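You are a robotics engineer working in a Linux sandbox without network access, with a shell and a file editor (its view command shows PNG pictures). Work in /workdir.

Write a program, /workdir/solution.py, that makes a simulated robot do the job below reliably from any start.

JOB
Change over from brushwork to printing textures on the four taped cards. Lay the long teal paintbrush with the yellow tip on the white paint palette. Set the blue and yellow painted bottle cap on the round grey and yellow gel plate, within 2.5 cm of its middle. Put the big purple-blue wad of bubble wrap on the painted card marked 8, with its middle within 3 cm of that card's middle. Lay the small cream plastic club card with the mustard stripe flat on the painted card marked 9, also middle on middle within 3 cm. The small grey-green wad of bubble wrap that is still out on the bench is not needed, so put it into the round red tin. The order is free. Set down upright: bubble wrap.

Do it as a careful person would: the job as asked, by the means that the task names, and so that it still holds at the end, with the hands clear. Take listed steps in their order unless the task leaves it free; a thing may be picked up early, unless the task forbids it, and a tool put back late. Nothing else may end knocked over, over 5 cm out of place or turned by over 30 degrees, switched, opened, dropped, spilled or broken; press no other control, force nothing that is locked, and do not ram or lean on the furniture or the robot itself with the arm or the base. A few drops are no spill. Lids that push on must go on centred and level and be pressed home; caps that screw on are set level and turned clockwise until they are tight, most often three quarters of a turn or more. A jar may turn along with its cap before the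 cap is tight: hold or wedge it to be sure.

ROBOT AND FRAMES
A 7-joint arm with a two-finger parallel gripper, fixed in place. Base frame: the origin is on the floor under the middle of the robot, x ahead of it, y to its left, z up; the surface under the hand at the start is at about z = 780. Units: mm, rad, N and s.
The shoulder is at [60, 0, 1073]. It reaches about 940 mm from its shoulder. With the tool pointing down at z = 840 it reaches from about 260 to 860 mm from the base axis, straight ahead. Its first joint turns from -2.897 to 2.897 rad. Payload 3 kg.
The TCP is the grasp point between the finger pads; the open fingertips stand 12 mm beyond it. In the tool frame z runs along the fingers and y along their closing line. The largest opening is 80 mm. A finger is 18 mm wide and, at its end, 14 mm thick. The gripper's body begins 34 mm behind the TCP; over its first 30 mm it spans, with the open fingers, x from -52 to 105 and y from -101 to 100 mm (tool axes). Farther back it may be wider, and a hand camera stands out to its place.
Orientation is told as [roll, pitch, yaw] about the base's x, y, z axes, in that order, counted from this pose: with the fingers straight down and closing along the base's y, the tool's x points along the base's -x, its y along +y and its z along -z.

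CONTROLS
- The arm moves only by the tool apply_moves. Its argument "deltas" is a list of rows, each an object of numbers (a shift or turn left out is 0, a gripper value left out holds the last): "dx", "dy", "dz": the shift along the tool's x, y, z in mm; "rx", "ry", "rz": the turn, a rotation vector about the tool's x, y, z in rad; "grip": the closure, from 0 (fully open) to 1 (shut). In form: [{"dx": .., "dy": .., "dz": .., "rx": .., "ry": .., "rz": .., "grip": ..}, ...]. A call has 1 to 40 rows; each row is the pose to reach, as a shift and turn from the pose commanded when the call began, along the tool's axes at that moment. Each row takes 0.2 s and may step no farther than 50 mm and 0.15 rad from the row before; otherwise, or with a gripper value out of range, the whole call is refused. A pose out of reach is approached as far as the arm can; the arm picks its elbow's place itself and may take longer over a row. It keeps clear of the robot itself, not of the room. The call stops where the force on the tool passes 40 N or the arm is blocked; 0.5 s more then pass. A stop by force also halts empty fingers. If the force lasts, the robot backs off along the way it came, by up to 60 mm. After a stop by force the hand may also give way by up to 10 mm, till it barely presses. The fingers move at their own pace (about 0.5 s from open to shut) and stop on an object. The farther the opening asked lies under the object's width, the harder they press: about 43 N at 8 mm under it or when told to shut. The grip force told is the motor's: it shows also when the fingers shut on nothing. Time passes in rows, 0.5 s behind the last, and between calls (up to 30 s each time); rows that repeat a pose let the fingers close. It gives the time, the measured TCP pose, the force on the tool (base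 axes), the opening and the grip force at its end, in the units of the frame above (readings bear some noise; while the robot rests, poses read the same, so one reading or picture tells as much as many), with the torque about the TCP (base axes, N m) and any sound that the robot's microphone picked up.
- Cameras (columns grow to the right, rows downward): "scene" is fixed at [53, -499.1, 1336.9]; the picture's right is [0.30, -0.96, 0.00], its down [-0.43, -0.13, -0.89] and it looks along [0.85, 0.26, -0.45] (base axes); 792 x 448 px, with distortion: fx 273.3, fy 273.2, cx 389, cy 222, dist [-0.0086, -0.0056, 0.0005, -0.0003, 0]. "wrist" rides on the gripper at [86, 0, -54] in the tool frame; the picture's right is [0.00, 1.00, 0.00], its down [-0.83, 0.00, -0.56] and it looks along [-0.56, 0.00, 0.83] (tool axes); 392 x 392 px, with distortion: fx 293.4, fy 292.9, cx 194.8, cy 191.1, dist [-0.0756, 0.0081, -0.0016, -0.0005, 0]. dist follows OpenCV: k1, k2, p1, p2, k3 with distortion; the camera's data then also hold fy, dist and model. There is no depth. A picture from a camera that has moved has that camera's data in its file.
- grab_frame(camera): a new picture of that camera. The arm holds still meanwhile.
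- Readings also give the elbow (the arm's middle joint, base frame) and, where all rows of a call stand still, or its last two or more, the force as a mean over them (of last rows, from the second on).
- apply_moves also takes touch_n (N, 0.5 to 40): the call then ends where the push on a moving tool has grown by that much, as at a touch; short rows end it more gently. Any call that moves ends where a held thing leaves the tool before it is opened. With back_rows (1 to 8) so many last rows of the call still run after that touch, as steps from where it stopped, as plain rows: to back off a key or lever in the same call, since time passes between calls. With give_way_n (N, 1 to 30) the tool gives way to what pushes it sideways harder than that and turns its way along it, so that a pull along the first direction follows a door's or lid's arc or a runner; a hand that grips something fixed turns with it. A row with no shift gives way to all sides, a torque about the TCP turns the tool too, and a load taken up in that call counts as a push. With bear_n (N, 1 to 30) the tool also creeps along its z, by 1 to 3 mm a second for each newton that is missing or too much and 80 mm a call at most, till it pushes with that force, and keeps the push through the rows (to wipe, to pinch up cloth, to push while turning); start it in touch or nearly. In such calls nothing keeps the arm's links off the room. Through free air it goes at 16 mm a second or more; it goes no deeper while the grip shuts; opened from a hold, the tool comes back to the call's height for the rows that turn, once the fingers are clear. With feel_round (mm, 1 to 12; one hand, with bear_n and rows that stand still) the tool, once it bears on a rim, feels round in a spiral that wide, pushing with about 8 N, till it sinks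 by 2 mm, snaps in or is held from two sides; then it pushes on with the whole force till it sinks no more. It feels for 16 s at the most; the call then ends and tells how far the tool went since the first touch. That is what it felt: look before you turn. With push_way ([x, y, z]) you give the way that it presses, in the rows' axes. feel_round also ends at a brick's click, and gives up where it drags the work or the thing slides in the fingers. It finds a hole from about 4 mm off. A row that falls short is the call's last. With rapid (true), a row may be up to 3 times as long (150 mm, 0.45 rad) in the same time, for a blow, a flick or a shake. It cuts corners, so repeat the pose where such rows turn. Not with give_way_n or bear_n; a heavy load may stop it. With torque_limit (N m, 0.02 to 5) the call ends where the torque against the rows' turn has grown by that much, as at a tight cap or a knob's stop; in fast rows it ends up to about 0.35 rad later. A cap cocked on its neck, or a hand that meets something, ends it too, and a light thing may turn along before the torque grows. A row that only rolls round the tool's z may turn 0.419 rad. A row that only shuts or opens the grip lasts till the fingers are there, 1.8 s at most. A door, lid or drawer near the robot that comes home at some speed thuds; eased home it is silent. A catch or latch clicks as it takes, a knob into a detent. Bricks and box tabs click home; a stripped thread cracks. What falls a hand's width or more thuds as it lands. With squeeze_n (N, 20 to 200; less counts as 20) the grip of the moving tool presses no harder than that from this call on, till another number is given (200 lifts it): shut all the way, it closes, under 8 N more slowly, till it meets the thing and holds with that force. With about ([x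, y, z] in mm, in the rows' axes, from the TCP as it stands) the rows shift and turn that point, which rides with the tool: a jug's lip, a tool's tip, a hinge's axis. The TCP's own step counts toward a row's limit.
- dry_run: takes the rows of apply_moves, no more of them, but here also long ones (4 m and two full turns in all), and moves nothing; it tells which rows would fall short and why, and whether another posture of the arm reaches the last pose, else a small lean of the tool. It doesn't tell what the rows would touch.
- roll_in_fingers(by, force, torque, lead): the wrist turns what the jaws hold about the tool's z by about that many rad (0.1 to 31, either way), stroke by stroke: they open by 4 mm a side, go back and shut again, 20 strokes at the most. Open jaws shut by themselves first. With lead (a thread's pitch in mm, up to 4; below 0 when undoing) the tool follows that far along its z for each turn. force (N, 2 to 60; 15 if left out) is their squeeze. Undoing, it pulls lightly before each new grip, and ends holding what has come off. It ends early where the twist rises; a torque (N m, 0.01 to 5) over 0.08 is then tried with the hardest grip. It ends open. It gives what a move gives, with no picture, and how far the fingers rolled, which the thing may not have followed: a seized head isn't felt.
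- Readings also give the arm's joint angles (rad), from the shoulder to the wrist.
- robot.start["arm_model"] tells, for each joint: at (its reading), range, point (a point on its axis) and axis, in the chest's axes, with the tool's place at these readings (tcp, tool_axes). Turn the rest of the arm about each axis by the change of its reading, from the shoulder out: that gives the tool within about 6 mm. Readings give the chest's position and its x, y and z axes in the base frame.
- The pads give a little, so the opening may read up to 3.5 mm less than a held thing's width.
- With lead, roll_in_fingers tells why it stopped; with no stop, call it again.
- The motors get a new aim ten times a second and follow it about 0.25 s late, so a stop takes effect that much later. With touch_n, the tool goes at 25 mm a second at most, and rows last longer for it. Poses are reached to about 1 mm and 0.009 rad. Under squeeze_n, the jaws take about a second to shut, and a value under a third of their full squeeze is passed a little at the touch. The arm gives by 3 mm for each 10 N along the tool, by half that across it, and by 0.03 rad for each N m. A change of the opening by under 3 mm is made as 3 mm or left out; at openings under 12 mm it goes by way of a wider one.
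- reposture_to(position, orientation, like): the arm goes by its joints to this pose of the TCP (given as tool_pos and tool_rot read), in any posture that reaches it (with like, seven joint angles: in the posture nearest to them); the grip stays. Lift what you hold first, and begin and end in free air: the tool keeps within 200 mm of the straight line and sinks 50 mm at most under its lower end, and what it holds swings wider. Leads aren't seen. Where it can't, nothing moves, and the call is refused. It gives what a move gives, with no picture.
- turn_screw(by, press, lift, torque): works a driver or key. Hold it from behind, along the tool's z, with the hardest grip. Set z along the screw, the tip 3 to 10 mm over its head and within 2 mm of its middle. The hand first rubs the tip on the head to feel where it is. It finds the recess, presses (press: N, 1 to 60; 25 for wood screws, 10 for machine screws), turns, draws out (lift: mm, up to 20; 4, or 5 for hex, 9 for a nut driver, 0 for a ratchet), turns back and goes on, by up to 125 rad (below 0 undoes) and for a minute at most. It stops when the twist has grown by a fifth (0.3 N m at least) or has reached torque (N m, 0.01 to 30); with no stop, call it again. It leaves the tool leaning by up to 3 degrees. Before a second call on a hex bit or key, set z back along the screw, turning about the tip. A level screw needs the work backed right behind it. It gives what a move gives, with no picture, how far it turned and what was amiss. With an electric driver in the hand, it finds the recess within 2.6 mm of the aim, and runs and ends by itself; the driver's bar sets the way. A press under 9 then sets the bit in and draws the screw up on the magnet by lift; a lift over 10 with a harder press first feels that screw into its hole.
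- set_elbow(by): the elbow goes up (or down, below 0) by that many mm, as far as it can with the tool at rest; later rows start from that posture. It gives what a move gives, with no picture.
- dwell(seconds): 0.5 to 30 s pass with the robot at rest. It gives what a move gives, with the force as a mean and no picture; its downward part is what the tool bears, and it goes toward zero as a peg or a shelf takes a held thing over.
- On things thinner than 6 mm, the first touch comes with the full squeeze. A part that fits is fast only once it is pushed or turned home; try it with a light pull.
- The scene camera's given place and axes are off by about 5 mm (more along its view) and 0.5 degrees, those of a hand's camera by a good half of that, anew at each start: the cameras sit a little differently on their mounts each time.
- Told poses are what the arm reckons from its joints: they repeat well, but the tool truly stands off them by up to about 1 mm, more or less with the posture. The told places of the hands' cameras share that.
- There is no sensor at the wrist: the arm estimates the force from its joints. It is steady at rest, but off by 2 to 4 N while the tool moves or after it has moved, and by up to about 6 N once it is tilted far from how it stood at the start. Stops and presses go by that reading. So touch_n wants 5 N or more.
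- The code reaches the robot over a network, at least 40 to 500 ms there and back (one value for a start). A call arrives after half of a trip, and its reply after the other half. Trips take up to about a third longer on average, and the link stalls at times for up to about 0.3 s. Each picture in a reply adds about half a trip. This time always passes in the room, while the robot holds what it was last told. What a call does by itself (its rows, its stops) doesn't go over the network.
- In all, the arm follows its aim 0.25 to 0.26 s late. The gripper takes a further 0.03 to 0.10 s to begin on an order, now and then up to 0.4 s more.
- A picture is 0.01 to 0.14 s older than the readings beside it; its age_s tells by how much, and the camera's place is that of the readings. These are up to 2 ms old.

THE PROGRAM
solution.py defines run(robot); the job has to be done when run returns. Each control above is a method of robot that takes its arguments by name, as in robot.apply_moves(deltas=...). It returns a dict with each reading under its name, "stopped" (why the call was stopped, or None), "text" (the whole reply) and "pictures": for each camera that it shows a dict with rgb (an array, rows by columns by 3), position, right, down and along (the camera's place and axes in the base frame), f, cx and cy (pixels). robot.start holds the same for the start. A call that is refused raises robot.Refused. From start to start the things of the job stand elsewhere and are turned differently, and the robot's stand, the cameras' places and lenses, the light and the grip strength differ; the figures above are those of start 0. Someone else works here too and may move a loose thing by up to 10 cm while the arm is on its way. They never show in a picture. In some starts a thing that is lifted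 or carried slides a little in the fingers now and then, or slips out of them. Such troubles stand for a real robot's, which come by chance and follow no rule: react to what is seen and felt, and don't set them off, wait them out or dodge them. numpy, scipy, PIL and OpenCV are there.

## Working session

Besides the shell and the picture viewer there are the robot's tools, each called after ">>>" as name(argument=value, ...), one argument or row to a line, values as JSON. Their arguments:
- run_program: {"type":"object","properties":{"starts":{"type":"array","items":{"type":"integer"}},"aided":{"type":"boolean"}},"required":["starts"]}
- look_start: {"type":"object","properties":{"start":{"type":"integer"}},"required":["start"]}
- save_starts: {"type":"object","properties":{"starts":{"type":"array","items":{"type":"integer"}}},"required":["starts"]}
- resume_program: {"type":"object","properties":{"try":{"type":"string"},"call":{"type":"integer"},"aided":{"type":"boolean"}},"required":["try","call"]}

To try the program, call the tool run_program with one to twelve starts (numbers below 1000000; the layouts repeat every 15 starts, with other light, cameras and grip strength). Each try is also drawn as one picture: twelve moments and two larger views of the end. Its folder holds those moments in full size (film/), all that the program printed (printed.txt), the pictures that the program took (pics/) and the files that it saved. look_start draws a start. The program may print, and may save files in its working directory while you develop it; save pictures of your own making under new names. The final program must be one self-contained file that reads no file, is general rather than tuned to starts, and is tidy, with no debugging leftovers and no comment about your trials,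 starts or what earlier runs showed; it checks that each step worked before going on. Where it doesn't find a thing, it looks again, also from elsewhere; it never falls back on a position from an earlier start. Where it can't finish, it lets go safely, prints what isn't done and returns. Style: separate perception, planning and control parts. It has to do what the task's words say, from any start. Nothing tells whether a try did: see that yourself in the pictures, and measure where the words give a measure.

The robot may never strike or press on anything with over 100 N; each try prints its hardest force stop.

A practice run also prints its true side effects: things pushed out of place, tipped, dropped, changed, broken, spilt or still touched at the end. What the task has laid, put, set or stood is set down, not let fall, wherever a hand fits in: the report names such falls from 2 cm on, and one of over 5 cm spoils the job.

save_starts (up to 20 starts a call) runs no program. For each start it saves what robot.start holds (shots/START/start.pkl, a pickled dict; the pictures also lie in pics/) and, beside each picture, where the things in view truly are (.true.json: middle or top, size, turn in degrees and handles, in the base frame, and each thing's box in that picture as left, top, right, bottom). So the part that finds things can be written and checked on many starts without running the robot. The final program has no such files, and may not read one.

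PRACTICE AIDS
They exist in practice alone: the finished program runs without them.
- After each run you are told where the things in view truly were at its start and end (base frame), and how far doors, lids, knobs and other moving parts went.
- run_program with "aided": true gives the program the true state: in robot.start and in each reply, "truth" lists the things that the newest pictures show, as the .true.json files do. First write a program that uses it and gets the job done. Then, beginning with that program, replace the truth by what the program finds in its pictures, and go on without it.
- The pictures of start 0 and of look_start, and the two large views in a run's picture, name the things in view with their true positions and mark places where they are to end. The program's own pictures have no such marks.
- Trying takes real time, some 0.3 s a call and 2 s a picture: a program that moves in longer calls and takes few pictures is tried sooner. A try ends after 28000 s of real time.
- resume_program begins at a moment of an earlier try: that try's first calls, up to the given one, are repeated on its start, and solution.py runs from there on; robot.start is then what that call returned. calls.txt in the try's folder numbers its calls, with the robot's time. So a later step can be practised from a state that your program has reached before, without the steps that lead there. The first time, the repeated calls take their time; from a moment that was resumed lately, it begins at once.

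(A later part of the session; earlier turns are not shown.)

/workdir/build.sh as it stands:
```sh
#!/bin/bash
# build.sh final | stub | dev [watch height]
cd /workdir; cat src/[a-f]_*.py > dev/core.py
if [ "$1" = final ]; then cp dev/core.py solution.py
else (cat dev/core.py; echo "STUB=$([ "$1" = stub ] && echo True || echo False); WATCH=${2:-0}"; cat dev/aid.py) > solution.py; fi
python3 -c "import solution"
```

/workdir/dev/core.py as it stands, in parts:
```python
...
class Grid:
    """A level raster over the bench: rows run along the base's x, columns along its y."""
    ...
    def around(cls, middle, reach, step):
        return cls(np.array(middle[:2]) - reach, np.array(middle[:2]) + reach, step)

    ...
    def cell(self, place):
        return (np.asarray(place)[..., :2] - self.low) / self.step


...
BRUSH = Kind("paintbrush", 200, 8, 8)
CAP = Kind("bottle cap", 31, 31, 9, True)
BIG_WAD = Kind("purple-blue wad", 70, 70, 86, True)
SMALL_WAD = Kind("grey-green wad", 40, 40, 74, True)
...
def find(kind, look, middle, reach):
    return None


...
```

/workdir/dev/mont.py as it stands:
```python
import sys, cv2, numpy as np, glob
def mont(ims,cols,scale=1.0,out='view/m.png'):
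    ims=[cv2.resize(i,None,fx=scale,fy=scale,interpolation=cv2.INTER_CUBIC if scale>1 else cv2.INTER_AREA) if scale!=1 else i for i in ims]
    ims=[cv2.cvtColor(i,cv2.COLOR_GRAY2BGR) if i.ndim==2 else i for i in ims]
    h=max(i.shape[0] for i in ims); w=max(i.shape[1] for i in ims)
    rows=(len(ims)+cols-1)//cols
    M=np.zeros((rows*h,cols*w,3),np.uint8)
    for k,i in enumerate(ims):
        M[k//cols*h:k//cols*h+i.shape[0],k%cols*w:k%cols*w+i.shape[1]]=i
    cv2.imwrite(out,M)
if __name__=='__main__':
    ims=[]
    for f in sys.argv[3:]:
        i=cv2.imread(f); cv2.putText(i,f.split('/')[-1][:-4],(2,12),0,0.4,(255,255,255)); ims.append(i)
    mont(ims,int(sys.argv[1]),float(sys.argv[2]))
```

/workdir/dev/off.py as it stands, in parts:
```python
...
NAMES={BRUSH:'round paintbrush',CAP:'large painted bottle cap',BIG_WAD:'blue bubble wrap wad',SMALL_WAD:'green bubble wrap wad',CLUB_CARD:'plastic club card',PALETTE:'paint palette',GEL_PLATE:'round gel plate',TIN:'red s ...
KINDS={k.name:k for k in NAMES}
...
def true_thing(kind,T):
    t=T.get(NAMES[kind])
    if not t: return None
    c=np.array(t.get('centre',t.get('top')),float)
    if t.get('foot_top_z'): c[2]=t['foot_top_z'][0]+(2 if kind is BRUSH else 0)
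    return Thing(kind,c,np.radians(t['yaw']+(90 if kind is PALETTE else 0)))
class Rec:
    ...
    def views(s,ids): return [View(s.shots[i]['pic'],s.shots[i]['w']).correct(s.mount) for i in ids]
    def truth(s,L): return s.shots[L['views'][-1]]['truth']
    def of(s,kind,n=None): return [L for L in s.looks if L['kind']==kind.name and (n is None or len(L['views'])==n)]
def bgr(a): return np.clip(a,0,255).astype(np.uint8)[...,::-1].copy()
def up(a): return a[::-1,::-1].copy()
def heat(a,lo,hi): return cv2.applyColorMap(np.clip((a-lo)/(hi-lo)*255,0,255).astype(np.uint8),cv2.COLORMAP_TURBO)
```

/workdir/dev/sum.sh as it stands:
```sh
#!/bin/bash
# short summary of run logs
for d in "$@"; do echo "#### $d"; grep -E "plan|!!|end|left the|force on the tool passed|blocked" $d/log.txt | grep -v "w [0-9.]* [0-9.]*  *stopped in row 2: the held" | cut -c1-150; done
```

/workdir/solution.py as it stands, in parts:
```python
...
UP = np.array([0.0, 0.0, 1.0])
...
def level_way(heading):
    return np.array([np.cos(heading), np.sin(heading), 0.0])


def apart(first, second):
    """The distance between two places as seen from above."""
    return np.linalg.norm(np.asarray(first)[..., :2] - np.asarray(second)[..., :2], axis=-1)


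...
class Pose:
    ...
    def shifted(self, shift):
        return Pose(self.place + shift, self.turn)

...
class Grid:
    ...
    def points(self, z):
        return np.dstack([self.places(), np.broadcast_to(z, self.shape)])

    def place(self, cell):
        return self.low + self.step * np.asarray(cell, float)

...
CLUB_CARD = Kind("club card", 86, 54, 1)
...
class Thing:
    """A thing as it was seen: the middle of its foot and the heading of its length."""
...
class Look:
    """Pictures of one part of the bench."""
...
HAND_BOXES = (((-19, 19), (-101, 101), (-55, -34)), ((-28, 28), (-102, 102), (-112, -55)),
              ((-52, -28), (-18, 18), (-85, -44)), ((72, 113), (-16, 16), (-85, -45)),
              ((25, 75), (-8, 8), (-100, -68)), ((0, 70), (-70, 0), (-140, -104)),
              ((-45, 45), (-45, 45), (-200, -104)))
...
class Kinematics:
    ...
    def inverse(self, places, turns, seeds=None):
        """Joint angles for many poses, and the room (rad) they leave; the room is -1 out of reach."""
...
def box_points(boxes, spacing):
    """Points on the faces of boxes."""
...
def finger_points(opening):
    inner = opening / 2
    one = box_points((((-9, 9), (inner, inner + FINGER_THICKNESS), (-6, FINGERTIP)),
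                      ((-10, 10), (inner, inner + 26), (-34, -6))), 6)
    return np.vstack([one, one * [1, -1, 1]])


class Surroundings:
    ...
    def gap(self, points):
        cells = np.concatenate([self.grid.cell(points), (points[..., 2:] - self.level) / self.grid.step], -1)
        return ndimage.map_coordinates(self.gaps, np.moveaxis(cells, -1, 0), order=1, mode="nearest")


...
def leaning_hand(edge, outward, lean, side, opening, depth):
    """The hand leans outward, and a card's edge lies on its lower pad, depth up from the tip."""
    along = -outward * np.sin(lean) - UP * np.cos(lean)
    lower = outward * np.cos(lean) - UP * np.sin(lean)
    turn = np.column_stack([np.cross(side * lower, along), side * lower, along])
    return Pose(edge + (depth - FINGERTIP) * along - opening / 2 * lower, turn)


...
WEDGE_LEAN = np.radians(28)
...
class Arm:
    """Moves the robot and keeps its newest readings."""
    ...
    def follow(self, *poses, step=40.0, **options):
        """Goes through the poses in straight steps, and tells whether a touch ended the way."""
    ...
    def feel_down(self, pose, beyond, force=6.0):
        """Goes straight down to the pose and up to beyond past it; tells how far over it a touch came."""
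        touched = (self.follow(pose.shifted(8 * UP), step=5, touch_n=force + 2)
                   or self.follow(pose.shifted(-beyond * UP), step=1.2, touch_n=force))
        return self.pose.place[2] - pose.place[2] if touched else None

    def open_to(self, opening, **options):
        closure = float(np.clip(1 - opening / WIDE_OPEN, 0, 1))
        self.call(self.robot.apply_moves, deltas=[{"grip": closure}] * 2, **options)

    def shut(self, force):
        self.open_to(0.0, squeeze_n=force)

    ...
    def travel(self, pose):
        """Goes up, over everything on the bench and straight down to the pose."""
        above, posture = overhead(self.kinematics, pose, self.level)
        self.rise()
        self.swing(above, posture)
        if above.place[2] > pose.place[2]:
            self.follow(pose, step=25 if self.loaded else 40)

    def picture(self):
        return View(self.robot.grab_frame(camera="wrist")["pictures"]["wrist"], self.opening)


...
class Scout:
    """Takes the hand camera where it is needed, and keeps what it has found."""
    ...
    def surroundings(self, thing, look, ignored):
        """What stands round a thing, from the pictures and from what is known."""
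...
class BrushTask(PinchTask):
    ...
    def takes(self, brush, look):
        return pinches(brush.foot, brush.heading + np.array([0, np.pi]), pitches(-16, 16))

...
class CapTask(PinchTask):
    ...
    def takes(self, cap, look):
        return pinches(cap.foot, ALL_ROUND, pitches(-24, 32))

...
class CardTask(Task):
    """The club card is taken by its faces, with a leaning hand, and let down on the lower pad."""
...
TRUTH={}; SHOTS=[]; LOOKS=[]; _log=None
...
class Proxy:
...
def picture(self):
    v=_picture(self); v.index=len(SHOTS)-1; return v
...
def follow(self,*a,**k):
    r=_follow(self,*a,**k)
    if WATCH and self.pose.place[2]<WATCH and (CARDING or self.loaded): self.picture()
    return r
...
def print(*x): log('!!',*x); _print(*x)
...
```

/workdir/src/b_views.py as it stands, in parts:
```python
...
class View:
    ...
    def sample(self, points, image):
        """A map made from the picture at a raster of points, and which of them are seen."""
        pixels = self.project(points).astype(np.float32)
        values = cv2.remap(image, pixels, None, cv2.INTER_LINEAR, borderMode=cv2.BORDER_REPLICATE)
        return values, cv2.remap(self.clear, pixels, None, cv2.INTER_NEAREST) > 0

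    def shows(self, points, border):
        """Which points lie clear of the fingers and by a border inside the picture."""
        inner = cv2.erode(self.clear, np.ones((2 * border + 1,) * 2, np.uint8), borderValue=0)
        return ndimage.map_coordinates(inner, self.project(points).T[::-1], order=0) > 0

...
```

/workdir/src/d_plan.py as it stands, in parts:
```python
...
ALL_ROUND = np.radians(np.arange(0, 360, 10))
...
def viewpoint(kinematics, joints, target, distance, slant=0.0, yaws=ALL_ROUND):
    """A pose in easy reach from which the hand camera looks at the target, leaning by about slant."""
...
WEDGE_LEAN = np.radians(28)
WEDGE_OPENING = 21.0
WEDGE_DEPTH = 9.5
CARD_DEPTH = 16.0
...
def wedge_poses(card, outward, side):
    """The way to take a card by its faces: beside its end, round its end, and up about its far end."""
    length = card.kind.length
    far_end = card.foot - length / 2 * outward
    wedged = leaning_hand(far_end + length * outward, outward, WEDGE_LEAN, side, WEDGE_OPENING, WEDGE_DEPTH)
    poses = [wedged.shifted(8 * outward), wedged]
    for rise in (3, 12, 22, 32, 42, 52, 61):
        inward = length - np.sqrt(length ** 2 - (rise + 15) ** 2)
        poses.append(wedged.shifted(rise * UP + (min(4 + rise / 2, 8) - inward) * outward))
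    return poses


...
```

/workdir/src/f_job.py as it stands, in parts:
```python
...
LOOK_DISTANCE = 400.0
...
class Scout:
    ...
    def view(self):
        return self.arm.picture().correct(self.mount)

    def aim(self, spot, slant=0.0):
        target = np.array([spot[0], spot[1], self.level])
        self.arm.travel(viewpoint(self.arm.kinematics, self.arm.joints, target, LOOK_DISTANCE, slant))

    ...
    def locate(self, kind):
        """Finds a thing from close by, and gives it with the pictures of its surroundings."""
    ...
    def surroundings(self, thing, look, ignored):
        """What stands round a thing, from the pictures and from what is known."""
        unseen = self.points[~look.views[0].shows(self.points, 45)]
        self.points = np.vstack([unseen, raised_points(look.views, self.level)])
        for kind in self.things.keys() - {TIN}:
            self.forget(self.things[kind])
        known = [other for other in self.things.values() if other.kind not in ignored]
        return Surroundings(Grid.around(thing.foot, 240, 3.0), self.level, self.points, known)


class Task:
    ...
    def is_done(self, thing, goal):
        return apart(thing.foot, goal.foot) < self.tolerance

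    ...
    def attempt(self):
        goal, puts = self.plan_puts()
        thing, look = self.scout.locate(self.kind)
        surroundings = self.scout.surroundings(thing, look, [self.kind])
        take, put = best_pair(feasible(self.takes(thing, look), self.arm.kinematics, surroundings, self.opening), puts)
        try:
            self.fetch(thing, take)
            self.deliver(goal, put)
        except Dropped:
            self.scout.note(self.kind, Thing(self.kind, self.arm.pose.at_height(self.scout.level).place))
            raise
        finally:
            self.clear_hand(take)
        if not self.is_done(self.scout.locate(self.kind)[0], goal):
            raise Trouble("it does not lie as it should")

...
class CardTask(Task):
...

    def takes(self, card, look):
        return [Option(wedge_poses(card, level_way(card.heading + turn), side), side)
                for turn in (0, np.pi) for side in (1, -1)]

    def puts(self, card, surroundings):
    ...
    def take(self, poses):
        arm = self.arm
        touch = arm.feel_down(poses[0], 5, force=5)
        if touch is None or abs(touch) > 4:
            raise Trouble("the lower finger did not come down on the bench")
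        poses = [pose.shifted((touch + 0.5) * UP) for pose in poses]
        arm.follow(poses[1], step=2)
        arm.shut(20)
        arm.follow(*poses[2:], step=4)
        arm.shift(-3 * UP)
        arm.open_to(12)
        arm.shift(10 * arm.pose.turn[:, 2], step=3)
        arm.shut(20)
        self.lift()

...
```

```bash
cd /workdir
sed -n '/== club/,$p' runs/011_start17/log.txt | cut -c1-140 | grep -v "^ *\* \(water\|date\)" | head -32; echo; sed -n '/== purple/,/== bottle/p' runs/011_start18/log.txt | cut -c1-180 | grep -E "\*|!!|left" | head; grep -h calib runs/011*/log.txt; for s in 17 21; do grep "large" runs/011_start$s/log.txt | head -2; done
```

```text
== club card cpu 43
  find card marked 9 5 (array([678.,  88., 782.]), np.float64(-90.0)) 
  find club card 5 (array([330., 287., 796.]), np.float64(-90.0)) 
  options 1 47
  plan [330. 244. 803.] [28.  0.  0.] safety 0.87 cost 0.00
  plan [678.  69. 845.] [40.  0.  0.] safety 1.00 cost 0.00
292 apply [329.4, 243.3, 888.7] [0.49 0.   0.  ] F [0.2, 1.9, -0.8] w 20.5 0.0   
  find club card 1 (array([330., 287., 796.]), np.float64(-90.0)) 
294 apply [330.7, 244.6, 811.0] [ 0.48 -0.    0.  ] F [-1.3, -0.4, 0.4] w 20.5 0.1 {'touch_n': 7}  
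295 apply [329.9, 243.7, 803.0] [0.49 0.   0.  ] F [1.1, -0.9, 1.4] w 20.5 0.0 {'touch_n': 5} stopped in row 9: the force on the tool change
      * plastic[330.0, 289.0, 797.0] y-90.0 t3 was [330.0, 287.0, 797.0]
296 apply [329.7, 252.7, 803.2] [ 0.48 -0.    0.  ] F [-0.1, -1.5, -0.4] w 20.5 0.2   
      * plastic[330.0, 290.0, 797.0] y-89.0 t0 was [330.0, 289.0, 797.0]
297 apply [330.4, 252.0, 804.8] [ 0.5 -0.   0. ] F [-1.4, -1.2, 3.0] w 13.9 18.5 {'squeeze_n': 20}  
      * plastic[332.0, 300.0, 797.0] y-91.0 t0 was [330.0, 290.0, 797.0]
298 apply [329.8, 290.6, 862.6] [ 0.48  0.   -0.  ] F [0.5, -1.0, -1.3] w 0.0 25.1   
299 apply [329.9, 290.5, 859.2] [ 0.48  0.   -0.  ] F [0.9, -0.9, 0.4] w 0.0 25.0   
300 apply [329.9, 290.5, 859.2] [ 0.48  0.   -0.  ] F [0.9, -0.9, 0.3] w 11.9 0.0   
301 apply [329.8, 295.6, 850.3] [ 0.48  0.   -0.  ] F [1.3, -0.3, -0.1] w 11.9 0.1   
302 apply [329.8, 295.5, 850.3] [ 0.48  0.   -0.  ] F [1.1, -0.3, 0.2] w 0.0 6.6 {'squeeze_n': 20}  
303 apply [329.5, 295.1, 910.6] [ 0.48  0.   -0.  ] F [-0.7, -0.5, -1.2] w 0.0 6.3   
306 apply [678.9, 69.7, 930.8] [ 0.7 -0.  -0. ] F [0.8, -0.3, 1.0] w 0.0 6.1   
  find card marked 9 1 (array([678.,  88., 782.]), np.float64(-90.0)) 
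308 apply [677.4, 69.1, 852.5] [ 0.7  0.  -0. ] F [-0.1, 0.2, 0.2] w 0.0 6.0 {'touch_n': 7}  
309 apply [677.6, 68.9, 834.2] [0.7 0.  0. ] F [0.0, 0.0, 1.0] w 0.0 6.4 {'touch_n': 5}  
  find card marked 9 5 (array([678.,  88., 782.]), np.float64(-90.0)) 
322 apply [678.2, 68.6, 929.7] [0.7 0.  0. ] F [0.3, 0.3, 1.3] w 0.0 6.6   
  find card marked 9 1 (array([678.,  88., 782.]), np.float64(-90.0)) 
324 apply [678.3, 69.2, 852.4] [0.69 0.   0.  ] F [-0.5, -0.1, -0.7] w 0.0 6.0 {'touch_n': 7}  
325 apply [678.0, 68.7, 834.4] [ 0.7   0.   -0.01] F [-0.7, 0.2, 1.4] w 0.0 6.3 {'touch_n': 5}  
  find card marked 9 5 (array([678.,  88., 782.]), np.float64(-90.0)) 
338 apply [678.0, 69.7, 929.5] [ 0.7  0.  -0. ] F [-1.4, 1.4, -0.6] w 0.0 5.8   

155 apply [328.9, 129.9, 838.5] [0.   0.28 0.35] F [0.9, 0.3, 1.2] w 48.7 3.2  stopped in row 2: the held thing left the tool; the commande 
156 apply [328.9, 129.9, 838.4] [0.   0.28 0.35] F [0.9, 0.4, 1.2] w 45.6 3.2  stopped in row 2: the held thing left the tool; the commande 
157 apply [328.9, 130.1, 838.3] [0.   0.28 0.35] F [-0.2, 0.4, 1.2] w 46.5 12.9  stopped in row 2: the held thing left the tool; the commande 
      * blue[325.0, 129.0, 823.0] y118.0 t0 was [330.0, 129.0, 823.0]
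158 apply [328.5, 130.0, 861.2] [0.   0.28 0.35] F [1.1, 0.3, -1.2] w 41.6 0.0  stopped in row 3: the held thing left the tool; the commande 
!! purple-blue wad: it slipped out of the fingers
      * blue[322.0, 128.0, 823.0] y110.0 t0 was [325.0, 129.0, 823.0]
190 apply [324.3, 129.4, 838.6] [ 0.   -0.28 -2.97] F [0.8, 0.1, 1.0] w 46.1 0.0  stopped in row 2: the held thing left the tool; the commande 
191 apply [324.2, 129.4, 838.7] [ 0.   -0.27 -2.97] F [0.8, 0.0, 1.2] w 36.9 15.2  stopped in row 2: the held thing left the tool; the commande 
      * blue[321.0, 128.0, 883.0] y107.0 t0 was [321.0, 128.0, 824.0]
calibrate [ 2.1178e+00 -9.0760e-01 -6.5570e-01 -1.0000e-03  9.0000e-04 -2.2000e-03] 780.922589440709
calibrate [-8.6690e-01 -1.7531e+00  4.2013e+00  2.9000e-03 -7.0000e-04  3.0000e-03] 781.0470290672472
calibrate [-2.9825e+00  4.9470e-01 -3.4487e+00  4.0000e-04  2.2000e-03 -6.0000e-04] 780.5153928654106
calibrate [ 1.6808e+00  2.5765e+00  4.8560e-01  2.1000e-03  6.0000e-04 -2.5000e-03] 780.4400906635424
calibrate [-4.9780e-01  1.5500e+00 -4.2549e+00 -5.3000e-03 -2.3000e-03  1.7000e-03] 780.7057740443031
calibrate [-5.2760e-01 -1.5339e+00  3.0995e+00  4.7000e-03 -4.0000e-04 -4.7000e-03] 781.6411738055509
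calibrate [ 9.2210e-01  3.7835e+00  3.5150e+00  2.8000e-03  2.9000e-03 -2.0000e-03] 779.6755686629645
calibrate [-5.1500e-01  8.2740e-01  3.8491e+00 -6.0000e-04  4.0000e-04 -1.9000e-03] 780.3820759168932
      * large[328.0, 185.0, 784.0] y-152.0 t0 was [258.0, 220.0, 784.0]
      * large[328.0, 185.0, 845.0] y-152.0 t0 was [328.0, 185.0, 785.0]
      * large[362.0, 548.0, 784.0] y143.0 t0 was [309.0, 536.0, 784.0]
      * large[362.0, 548.0, 845.0] y143.0 t0 was [362.0, 549.0, 785.0]
```

```bash
cd /workdir; cat > dev/x1.py <<'E'

# experiment: card pick variants from a resumed state (aided)
class NoKin:
    pass
def run(robot):
    import pickle
    P=Proxy(robot); st=dict(robot.start); m=pickle.load(open('/workdir/shots/%d/start.pkl'%LAYOUT,'rb'))
    for k in ('arm_model','chest position','chest axes'): st[k]=m[k]
    P.start=st; arm=Arm(P)
    def see(tag):
        arm.picture(); c=TRUTH['plastic club card']; r=TRUTH.get('washi tape roll',{}); p=arm.pose
        print(tag,'w',arm.opening,'card',c['centre'],c['tilt'],'roll',r.get('centre'),r.get('tilt'),'z %.1f depth %.1f'%(p.place[2],55-(np.array(c['centre'])-p.place)@p.turn[:,2]))
    arm.picture(); card=true_thing(CLUB_CARD); card=Thing(CLUB_CARD,card.foot,card.heading)
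    out=level_way(card.heading)*np.sign(level_way(card.heading)[1]*END); L=86
    wedged=leaning_hand(card.foot+43*out,out,WEDGE_LEAN,SIDE,W,DEPTH)
    arm.open_to(W); arm.travel(wedged.shifted(8*out+60*UP))
    t=arm.feel_down(wedged.shifted(8*out),5,force=5); wedged=wedged.shifted((t+BACK)*UP)
    arm.follow(wedged,step=2); see('in %.1f'%t); arm.shut(20); see('shut')
    for group in GROUPS:
        arm.follow(*[wedged.shifted(h*UP+(np.interp(h,*OUT)-L+np.sqrt(L*L-(h+15)**2))*out) for h in group],step=STEP); see(group[-1])
E
cat > dev/x.sh <<'E'
#!/bin/bash
cd /workdir; ./build.sh stub 0; echo "$2" >> solution.py; cat dev/$1.py >> solution.py
E
chmod +x dev/x.sh; dev/x.sh x1 "LAYOUT=2;END=-1;SIDE=-1;W=22.5;DEPTH=10;BACK=0.3;GROUPS=[(3,),(8,),(14,),(22,),(32,42),(52,61)];OUT=([0,20],[0,0]);STEP=4"
grep -n "find club card 5" -B3 runs/011_start17/log.txt | head -5; sed -n 286,293p runs/011_start17/calls.txt
cat > dev/u4.py <<'E'
exec(open('/workdir/dev/off.py').read())
r=Rec('runs/011_start16')
class A: kinematics=r.kin
L=r.of(CLUB_CARD,5)[0]; sc=Scout(A); sc.level=r.level; sc.things={k:true_thing(k,r.truth(L)) for k in NAMES}
look=Look(r.views(L['views']),r.level); th=sc.things[CLUB_CARD]; t=CardTask(A,sc); S=sc.surroundings(th,look,[CLUB_CARD]); O=t.takes(th,look)
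P=np.array([[p.place for p in o.poses] for o in O]); R=np.array([[p.turn for p in o.poses] for o in O])
sp=lambda pts: np.einsum("nkij,pj->nkpi",R,pts)+P[:,:,None]
b=sp(box_points(HAND_BOXES,14)); print(S.gap(b).min((1,2)),S.gap(sp(finger_points(21))).min((1,2)),b[...,2].min(),r.level)
print(r.kin.inverse(P[:,0],R[:,0])); print(r.kin.inverse(P[:,-1],R[:,-1])); print(r.kin.inverse(P[:,-1]*[1,1,0]+[0,0,950],R[:,-1])); print(sc.points[apart(sc.points,th.foot)<170][::20])
E
python3 dev/u4.py
```

```text
145-  find bottle cap 5 (array([762., 418., 787.]), np.float64(101.0)) 
146-== club card cpu 43
147-  find card marked 9 5 (array([678.,  88., 782.]), np.float64(-90.0)) 
148:  find club card 5 (array([330., 287., 796.]), np.float64(-90.0)) 
--
286 382.2 s apply_moves
287 382.3 s grab_frame
288 384.2 s apply_moves
289 384.4 s grab_frame
290 388.3 s apply_moves
291 390.6 s reposture_to
292 392.1 s apply_moves
293 392.2 s grab_frame
[75.09 75.09 46.16 46.16] [51.19 51.19 30.52 30.52] 785.7404107072277 780.922589440709
(array([[ 0.24,  0.03,  0.04,  2.92,  1.49,  0.47, -3.65],
       [ 0.28,  0.03,  0.  ,  2.92,  1.49,  0.47, -1.17],
       [ 0.71,  0.16, -0.01,  2.71, -0.59,  0.7 ,  1.24],
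       [ 0.71,  0.16, -0.01,  2.71, -0.59,  0.7 , -1.9 ]]), array([-1.  ,  0.12,  0.33,  0.33]))
(array([[ 1.14, -0.35, -0.78,  3.04,  0.91,  0.27, -3.65],
       [ 0.41, -0.24,  0.02,  3.  ,  1.24,  0.47, -0.72],
       [ 0.63, -0.12, -0.01,  2.83, -0.55,  0.82,  1.08],
       [ 0.63, -0.12, -0.01,  2.83, -0.55,  0.82, -2.06]]), array([-1.  ,  0.04,  0.21,  0.21]))
(array([[ 0.36, -0.64, -0.04,  3.04,  0.73,  0.69, -3.38],
       [ 0.23, -0.63,  0.11,  3.04,  0.83,  0.75, -0.31],
       [ 0.67, -0.38, -0.01,  2.79, -0.43,  1.09,  0.93],
       [ 0.67, -0.38, -0.01,  2.79, -0.43,  1.09, -2.21]]), array([-1.  , -1.  ,  0.24,  0.24]))
[[289.5  170.34 792.92]]
```

>>> resume_program(
  try="011_start17",
  call=289,
  aided=true,
)

```text
start 17: the program ran to its end; ended at 415 s after 22 calls; force stops 0; side effects: key card is still touched; key card doesn't lie flat; picture: runs/012_start17/film.png
truly, at the start (base frame, mm): round paintbrush middle [632.0, 242.0, 787.0], turned 75.0 degrees; paint palette middle [625.0, 397.0, 788.0], turned -89.0 degrees; large painted bottle cap middle [258.0, 220.0, 784.0], turned -160.0 degrees; round gel plate middle [774.0, 415.0, 784.0], turned -90.0 degrees; blue bubble wrap wad middle [382.0, 167.0, 823.0], turned -3.0 degrees; number 8 card top [775.0, 243.0, 782.0], turned -90.0 degrees; green bubble wrap wad middle [208.0, 596.0, 817.0], turned -168.0 degrees; red scrap tin middle [341.0, -103.0, 819.0], turned 178.0 degrees; plastic club card middle [330.0, 287.0, 797.0], turned -90.0 degrees; number 9 card top [678.0, 88.0, 782.0], turned -90.0 degrees; purple stencil middle [288.0, -115.0, 845.0], turned -166.0 degrees; teal pliers middle [421.0, 220.0, 784.0], turned -104.0 degrees; grey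 bubble wrap wad middle [344.0, -145.0, 821.0], turned -177.0 degrees; pliers handle middle [436.0, 237.0, 784.0], turned to 6.9 degrees (shut 0.0, open 40.0); bottom tape strip middle [638.0, 163.0, 783.0], turned -90.0 degrees; water mister pump middle [786.0, -59.0, 915.0], slid to -0.0 (shut 0.0, open 6.0)
truly, at the end (base frame, mm): round paintbrush middle [623.0, 398.0, 798.0], turned 1.0 degrees; paint palette middle [625.0, 397.0, 788.0], turned -89.0 degrees; large painted bottle cap middle [762.0, 418.0, 791.0], turned 101.0 degrees; round gel plate middle [774.0, 415.0, 784.0], turned -90.0 degrees; blue bubble wrap wad middle [773.0, 243.0, 825.0], turned -142.0 degrees; number 8 card top [775.0, 243.0, 782.0], turned -90.0 degrees; green bubble wrap wad middle [349.0, -96.0, 821.0], turned 96.0 degrees; red scrap tin middle [341.0, -103.0, 819.0], turned 178.0 degrees; plastic club card middle [330.0, 321.0, 822.0], turned -90.0 degrees; number 9 card top [678.0, 88.0, 782.0], turned -90.0 degrees; washi tape roll middle [330.0, 289.0, 788.0], turned -91.0 degrees; pliers handle middle [436.0, 237.0, 784.0], turned to 6.9 degrees (shut 0.0, open 40.0); teal pliers middle [421.0, 220.0, 784.0], turned -104.0 degrees; black marker middle [503.0, 452.0, 788.0], turned -137.0 degrees; ochre paint tube cap middle [563.0, 510.0, 799.0], turned 118.0 degrees; bottom tape strip middle [638.0, 163.0, 783.0], turned -90.0 degrees
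truly, parts that move: pliers handle turns from 0 (shut) to 40 (open) degrees: 6.9 at the start, 6.9 to 6.9 on the way, 6.9 at the end; water mister pump slides from 0 (shut) to 6 (open) mm: -0 at the start, -0 to -0 on the way, -0 at the end; punch button slides from 0 (shut) to 4 (open) mm: -0 at the start, -0 to -0 on the way, -0 at the end; front art card turns from 0 (shut) to -138 (open) degrees: 0 at the start, 0 to 0 on the way, 0 at the end; date stamp handle slides from 0 (shut) to 12 (open) mm: -0 at the start, -0 to -0 on the way, -0 at the end; brayer roller turns from 0 (shut) to 360 (open) degrees: -0.1 at the start, -0.1 to -0.1 on the way, -0.1 at the end
in 0.1 w 21.4 card [330.0, 288.0, 797.0] 0 roll [330.0, 300.0, 788.0] 0 z 803.7 depth 32.8
shut w 16.8 card [330.0, 290.0, 797.0] 2 roll [330.0, 301.0, 788.0] 1 z 805.1 depth 30.3
3 w 16.2 card [330.0, 291.0, 798.0] 3 roll [330.0, 301.0, 789.0] 2 z 806.1 depth 30.9
8 w 13.5 card [329.0, 294.0, 800.0] 7 roll [330.0, 303.0, 790.0] 7 z 811.2 depth 27.5
14 w 11.2 card [330.0, 296.0, 802.0] 12 roll [330.0, 304.0, 792.0] 12 z 816.9 depth 24.2
22 w 8.2 card [330.0, 300.0, 806.0] 20 roll [330.0, 305.0, 794.0] 20 z 825.5 depth 19.7
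42 w 3.0 card [330.0, 304.0, 811.0] 44 roll [330.0, 289.0, 788.0] 0 z 844.5 depth 11.2
61 w 0.3 card [330.0, 321.0, 822.0] 62 roll [330.0, 289.0, 788.0] 0 z 863.8 depth 8.2
```

```bash
cd /workdir; dev/x.sh x1 "LAYOUT=2;END=-1;SIDE=-1;W=22.5;DEPTH=10;BACK=0.3;GROUPS=[(3,),(8,),(14,),(22,),(32,42),(52,61)];OUT=([0,3,8,14,22,80],[1.3,1.9,3.1,5,8.4,9]);STEP=4"
cat > dev/u4.py <<'E'
exec(open('/workdir/dev/off.py').read())
r=Rec('runs/011_start16')
class A: kinematics=r.kin
sc=Scout(A); sc.level=r.level; seen=set(); ims=[]
for L in r.looks:
    k=KINDS[L['kind']]
    if len(L['views'])!=5 or k in seen: continue
    seen.add(k); sc.things={k:true_thing(k,r.truth(L)) for k in NAMES}
    look=Look(r.views(L['views']),r.level); sc.surroundings(sc.things[k],look,[])
    P=sc.points[apart(sc.points,[330,200])<110]; print(k.name,len(P),P.mean(0) if len(P) else '',P.max(0) if len(P) else '')
    g=Grid([130,-380],[1050,720],3.); H=np.zeros(g.shape); c=np.round(g.cell(sc.points)).astype(int); m=((c>=0)&(c<g.shape)).all(1); np.maximum.at(H,tuple(c[m].T),sc.points[m,2]-780)
mont([up(heat(H,0,180))],1,2)
E
python3 dev/u4.py
```

```text
red tin 0  
grey-green wad 0  
palette 0  
paintbrush 0  
card marked 8 0  
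purple-blue wad 55 [324.66 187.69 795.25] [370.18 197.17 800.92]
gel plate 55 [324.66 187.69 795.25] [370.18 197.17 800.92]
bottle cap 101 [306.03 168.72 795.18] [370.18 197.17 796.92]
card marked 9 101 [306.03 168.72 795.18] [370.18 197.17 796.92]
club card 39 [332.09 190.68 795.18] [370.18 197.17 796.92]
```

>>> resume_program(
  try="011_start17",
  call=289,
  aided=true,
)

```text
start 17: the program ran to its end; ended at 416 s after 22 calls; force stops 0; side effects: key card is still touched; key card doesn't lie flat; picture: runs/013_start17/film.png
truly, at the start (base frame, mm): round paintbrush middle [632.0, 242.0, 787.0], turned 75.0 degrees; paint palette middle [625.0, 397.0, 788.0], turned -89.0 degrees; large painted bottle cap middle [258.0, 220.0, 784.0], turned -160.0 degrees; round gel plate middle [774.0, 415.0, 784.0], turned -90.0 degrees; blue bubble wrap wad middle [382.0, 167.0, 823.0], turned -3.0 degrees; number 8 card top [775.0, 243.0, 782.0], turned -90.0 degrees; green bubble wrap wad middle [208.0, 596.0, 817.0], turned -168.0 degrees; red scrap tin middle [341.0, -103.0, 819.0], turned 178.0 degrees; plastic club card middle [330.0, 287.0, 797.0], turned -90.0 degrees; number 9 card top [678.0, 88.0, 782.0], turned -90.0 degrees; purple stencil middle [288.0, -115.0, 845.0], turned -166.0 degrees; teal pliers middle [421.0, 220.0, 784.0], turned -104.0 degrees; grey bubble wrap wad middle [344.0, -145.0, 821.0], turned -177.0 degrees; pliers handle middle [436.0, 237.0, 784.0], turned to 6.9 degrees (shut 0.0, open 40.0); bottom tape strip middle [638.0, 163.0, 783.0], turned -90.0 degrees; water mister pump middle [786.0, -59.0, 915.0], slid to -0.0 (shut 0.0, open 6.0)
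truly, at the end (base frame, mm): round paintbrush middle [623.0, 398.0, 798.0], turned 1.0 degrees; paint palette middle [625.0, 397.0, 788.0], turned -89.0 degrees; large painted bottle cap middle [762.0, 418.0, 791.0], turned 101.0 degrees; round gel plate middle [774.0, 415.0, 784.0], turned -90.0 degrees; blue bubble wrap wad middle [773.0, 243.0, 825.0], turned -142.0 degrees; number 8 card top [775.0, 243.0, 782.0], turned -90.0 degrees; green bubble wrap wad middle [349.0, -96.0, 821.0], turned 96.0 degrees; red scrap tin middle [341.0, -103.0, 819.0], turned 178.0 degrees; plastic club card middle [330.0, 312.0, 820.0], turned -92.0 degrees; number 9 card top [678.0, 88.0, 782.0], turned -90.0 degrees; washi tape roll middle [332.0, 270.0, 788.0], turned -83.0 degrees; pliers handle middle [436.0, 237.0, 784.0], turned to 6.9 degrees (shut 0.0, open 40.0); teal pliers middle [421.0, 220.0, 784.0], turned -104.0 degrees; black marker middle [503.0, 452.0, 788.0], turned -137.0 degrees; ochre paint tube cap middle [563.0, 510.0, 799.0], turned 118.0 degrees; bottom tape strip middle [638.0, 163.0, 783.0], turned -90.0 degrees
truly, parts that move: pliers handle turns from 0 (shut) to 40 (open) degrees: 6.9 at the start, 6.9 to 6.9 on the way, 6.9 at the end; water mister pump slides from 0 (shut) to 6 (open) mm: -0 at the start, -0 to -0 on the way, -0 at the end
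in -0.0 w 21.4 card [330.0, 288.0, 797.0] 1 roll [330.0, 300.0, 788.0] 0 z 803.2 depth 33.0
shut w 15.2 card [330.0, 291.0, 797.0] 1 roll [330.0, 301.0, 788.0] 1 z 805.0 depth 29.9
3 w 14.5 card [330.0, 291.0, 798.0] 2 roll [330.0, 301.0, 788.0] 2 z 805.9 depth 30.2
8 w 11.9 card [330.0, 292.0, 800.0] 7 roll [330.0, 301.0, 789.0] 3 z 811.5 depth 26.5
14 w 10.2 card [330.0, 292.0, 802.0] 11 roll [330.0, 301.0, 789.0] 2 z 816.9 depth 23.6
22 w 7.9 card [330.0, 292.0, 806.0] 18 roll [330.0, 300.0, 788.0] 1 z 825.3 depth 19.6
42 w 4.0 card [330.0, 301.0, 814.0] 37 roll [330.0, 303.0, 793.0] 16 z 845.2 depth 11.1
61 w 0.3 card [330.0, 312.0, 820.0] 62 roll [332.0, 270.0, 788.0] 0 z 862.8 depth 7.1
```

View /workdir/view/m.png

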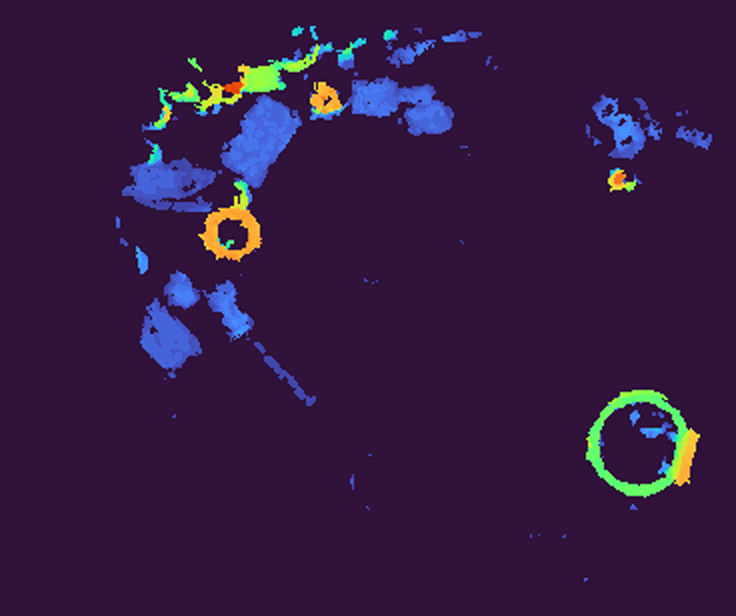

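```bash
cd /workdir
cat > dev/u5.py <<'E'
exec(open('/workdir/dev/off.py').read())
R=[Rec(d) for d in sorted(glob.glob('runs/01[01]_*'))]
def ortho(V,g,z):
    t=0;w=0
    for v in V:
        c,s=v.sample(g.points(z),v.rgb); t=t+c*s[...,None]; w=w+s
    return t/np.maximum(w,1)[...,None]
ims=[]
for kind,which,reach,dz in ((SMALL_WAD,0,60,45),(SMALL_WAD,-1,90,45),(BIG_WAD,0,70,45),(BIG_WAD,-1,70,45),(CAP,0,40,9),(CAP,-1,50,9),(CLUB_CARD,0,65,1),(CLUB_CARD,-1,70,1),(BRUSH,0,110,4),(BRUSH,-1,110,4)):
  for r in R:
    L=r.of(kind,5)[which]; th=true_thing(kind,r.truth(L)); g=Grid.around(th.foot,reach,reach/70)
    ims.append(up(bgr(ortho(r.views(L['views']),g,th.foot[2]+dz))))
mont(ims,len(R),1)
E
python3 dev/u5.py
```

```text
(no output)
```

View /workdir/view/m.png

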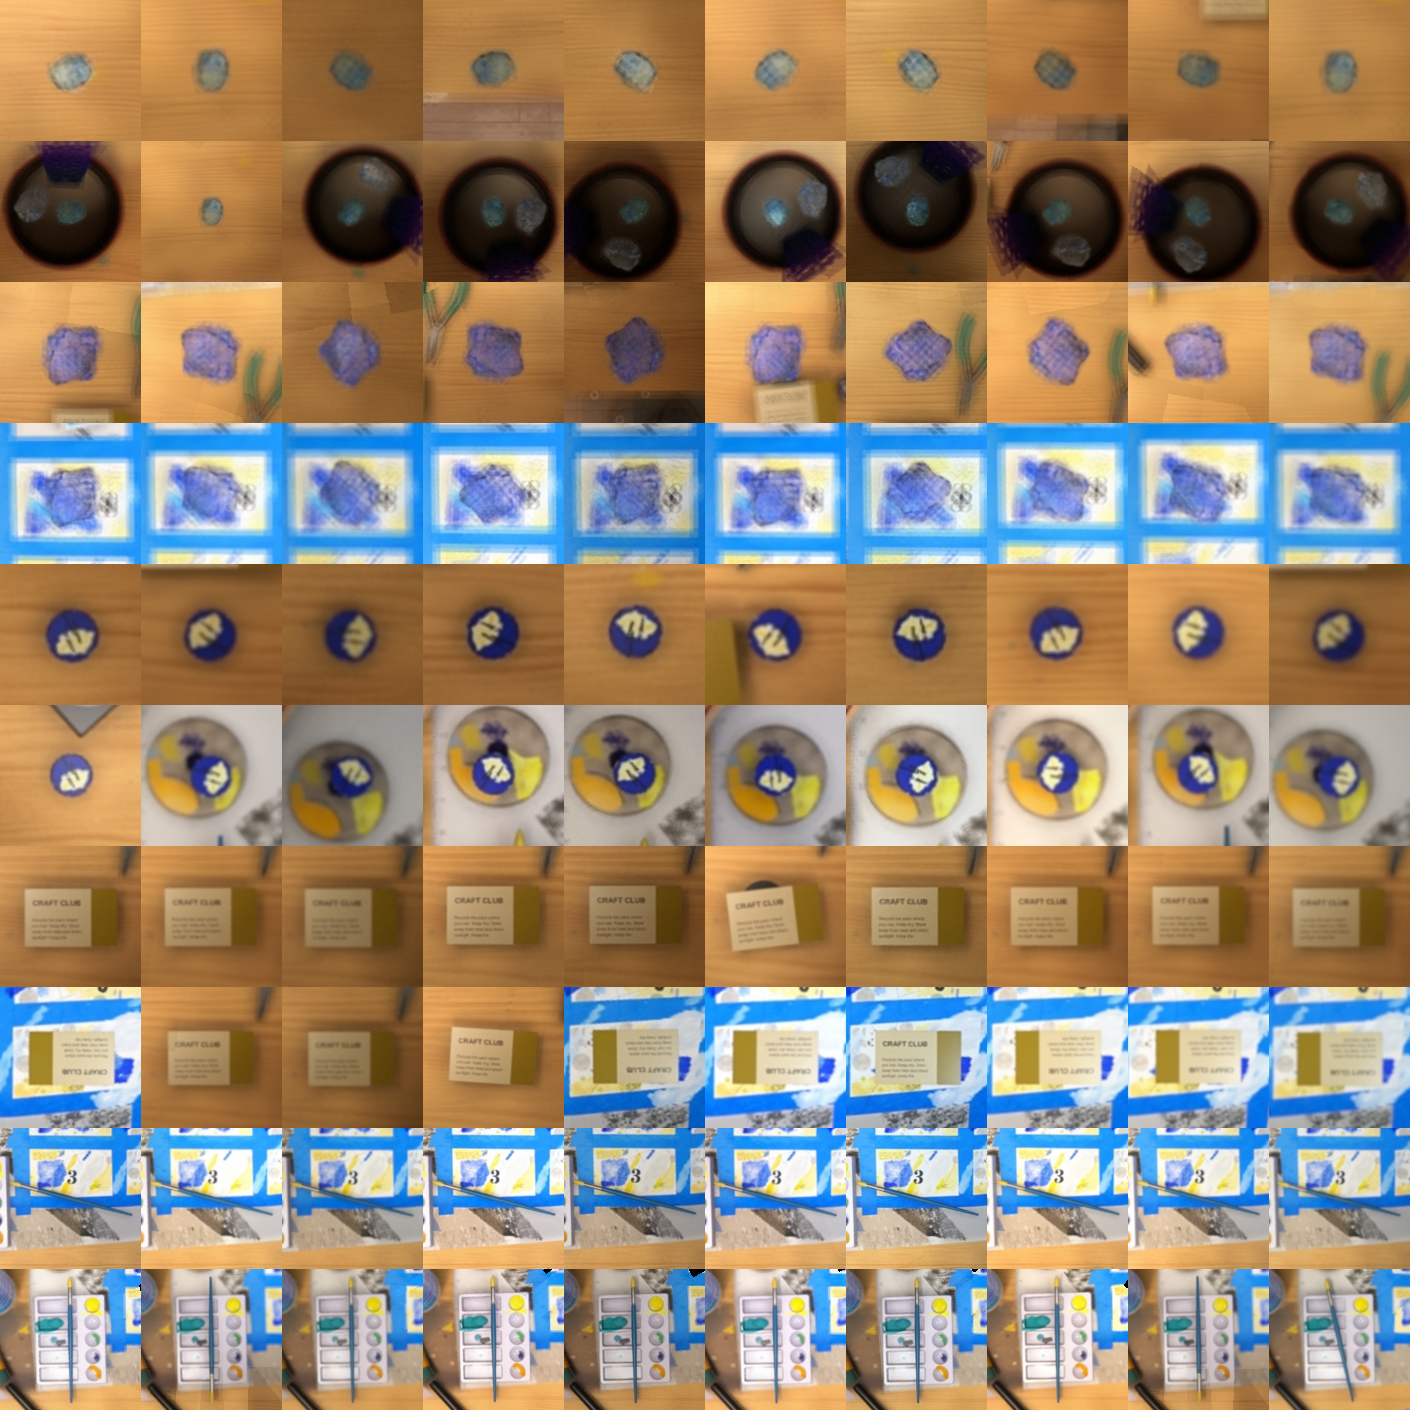

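```bash
cd /workdir; python3 - <<'E'
def sub(f,a,b,n=1):
    s=open(f).read(); assert a in s,(f,a); open(f,'w').write(s.replace(a,b))
sub('src/d_plan.py','WEDGE_OPENING = 21.0\nWEDGE_DEPTH = 9.5','WEDGE_OPENING = 22.5\nWEDGE_DEPTH = 10.0')
sub('src/d_plan.py','''        inward = length - np.sqrt(length ** 2 - (rise + 15) ** 2)
        poses.append(wedged.shifted(rise * UP + (min(4 + rise / 2, 8) - inward) * outward))''','''        inward = max(length - np.sqrt(length ** 2 - (rise + 16) ** 2) - 9, -1.0)
        poses.append(wedged.shifted(rise * UP - inward * outward))''')
sub('src/f_job.py','(touch + 0.5)','(touch + 0.3)')
sub('src/f_job.py','''        unseen = self.points[~look.views[0].shows(self.points, 45)]
        self.points = np.vstack([unseen, raised''','''        kept = ~look.views[0].shows(self.points, 45) & (self.points[:, 2] > self.level + 30)
        self.points = np.vstack([self.points[kept], raised''')
sub('src/f_job.py','''    def aim(self, spot, slant=0.0):
        target = np.array([spot[0], spot[1], self.level])
        self.arm.travel(viewpoint(self.arm.kinematics, self.arm.joints, target, LOOK_DISTANCE, slant))''','''    def aim(self, spot, slant=0.0, yaws=ALL_ROUND):
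        target = np.array([spot[0], spot[1], self.level])
        self.arm.travel(viewpoint(self.arm.kinematics, self.arm.joints, target, LOOK_DISTANCE, slant, yaws))''')
sub('src/f_job.py','''    def takes(self, card, look):
''','''    def takes(self, card, look):
        self.scout.aim(card.foot, np.radians(48), card.heading + np.radians([-90, 90]))
        find(CLUB_CARD, Look([self.scout.view()], self.scout.level), card.foot, 1)
''')
sub('src/f_job.py','''        if not self.is_done(self.scout.locate(self.kind)[0], goal):''','''        if self.kind in (BIG_WAD, SMALL_WAD):
            for yaw in (-0.7, 0.7):
                self.scout.aim(goal.foot, 0.6, np.arctan2(goal.foot[1], goal.foot[0]) + np.array([yaw, yaw + np.pi]))
                find(self.kind, Look([self.scout.view()], self.scout.level), goal.foot, 100)
        if not self.is_done(self.scout.locate(self.kind)[0], goal):''')
E
./build.sh stub 0
```

```text
(no output)
```

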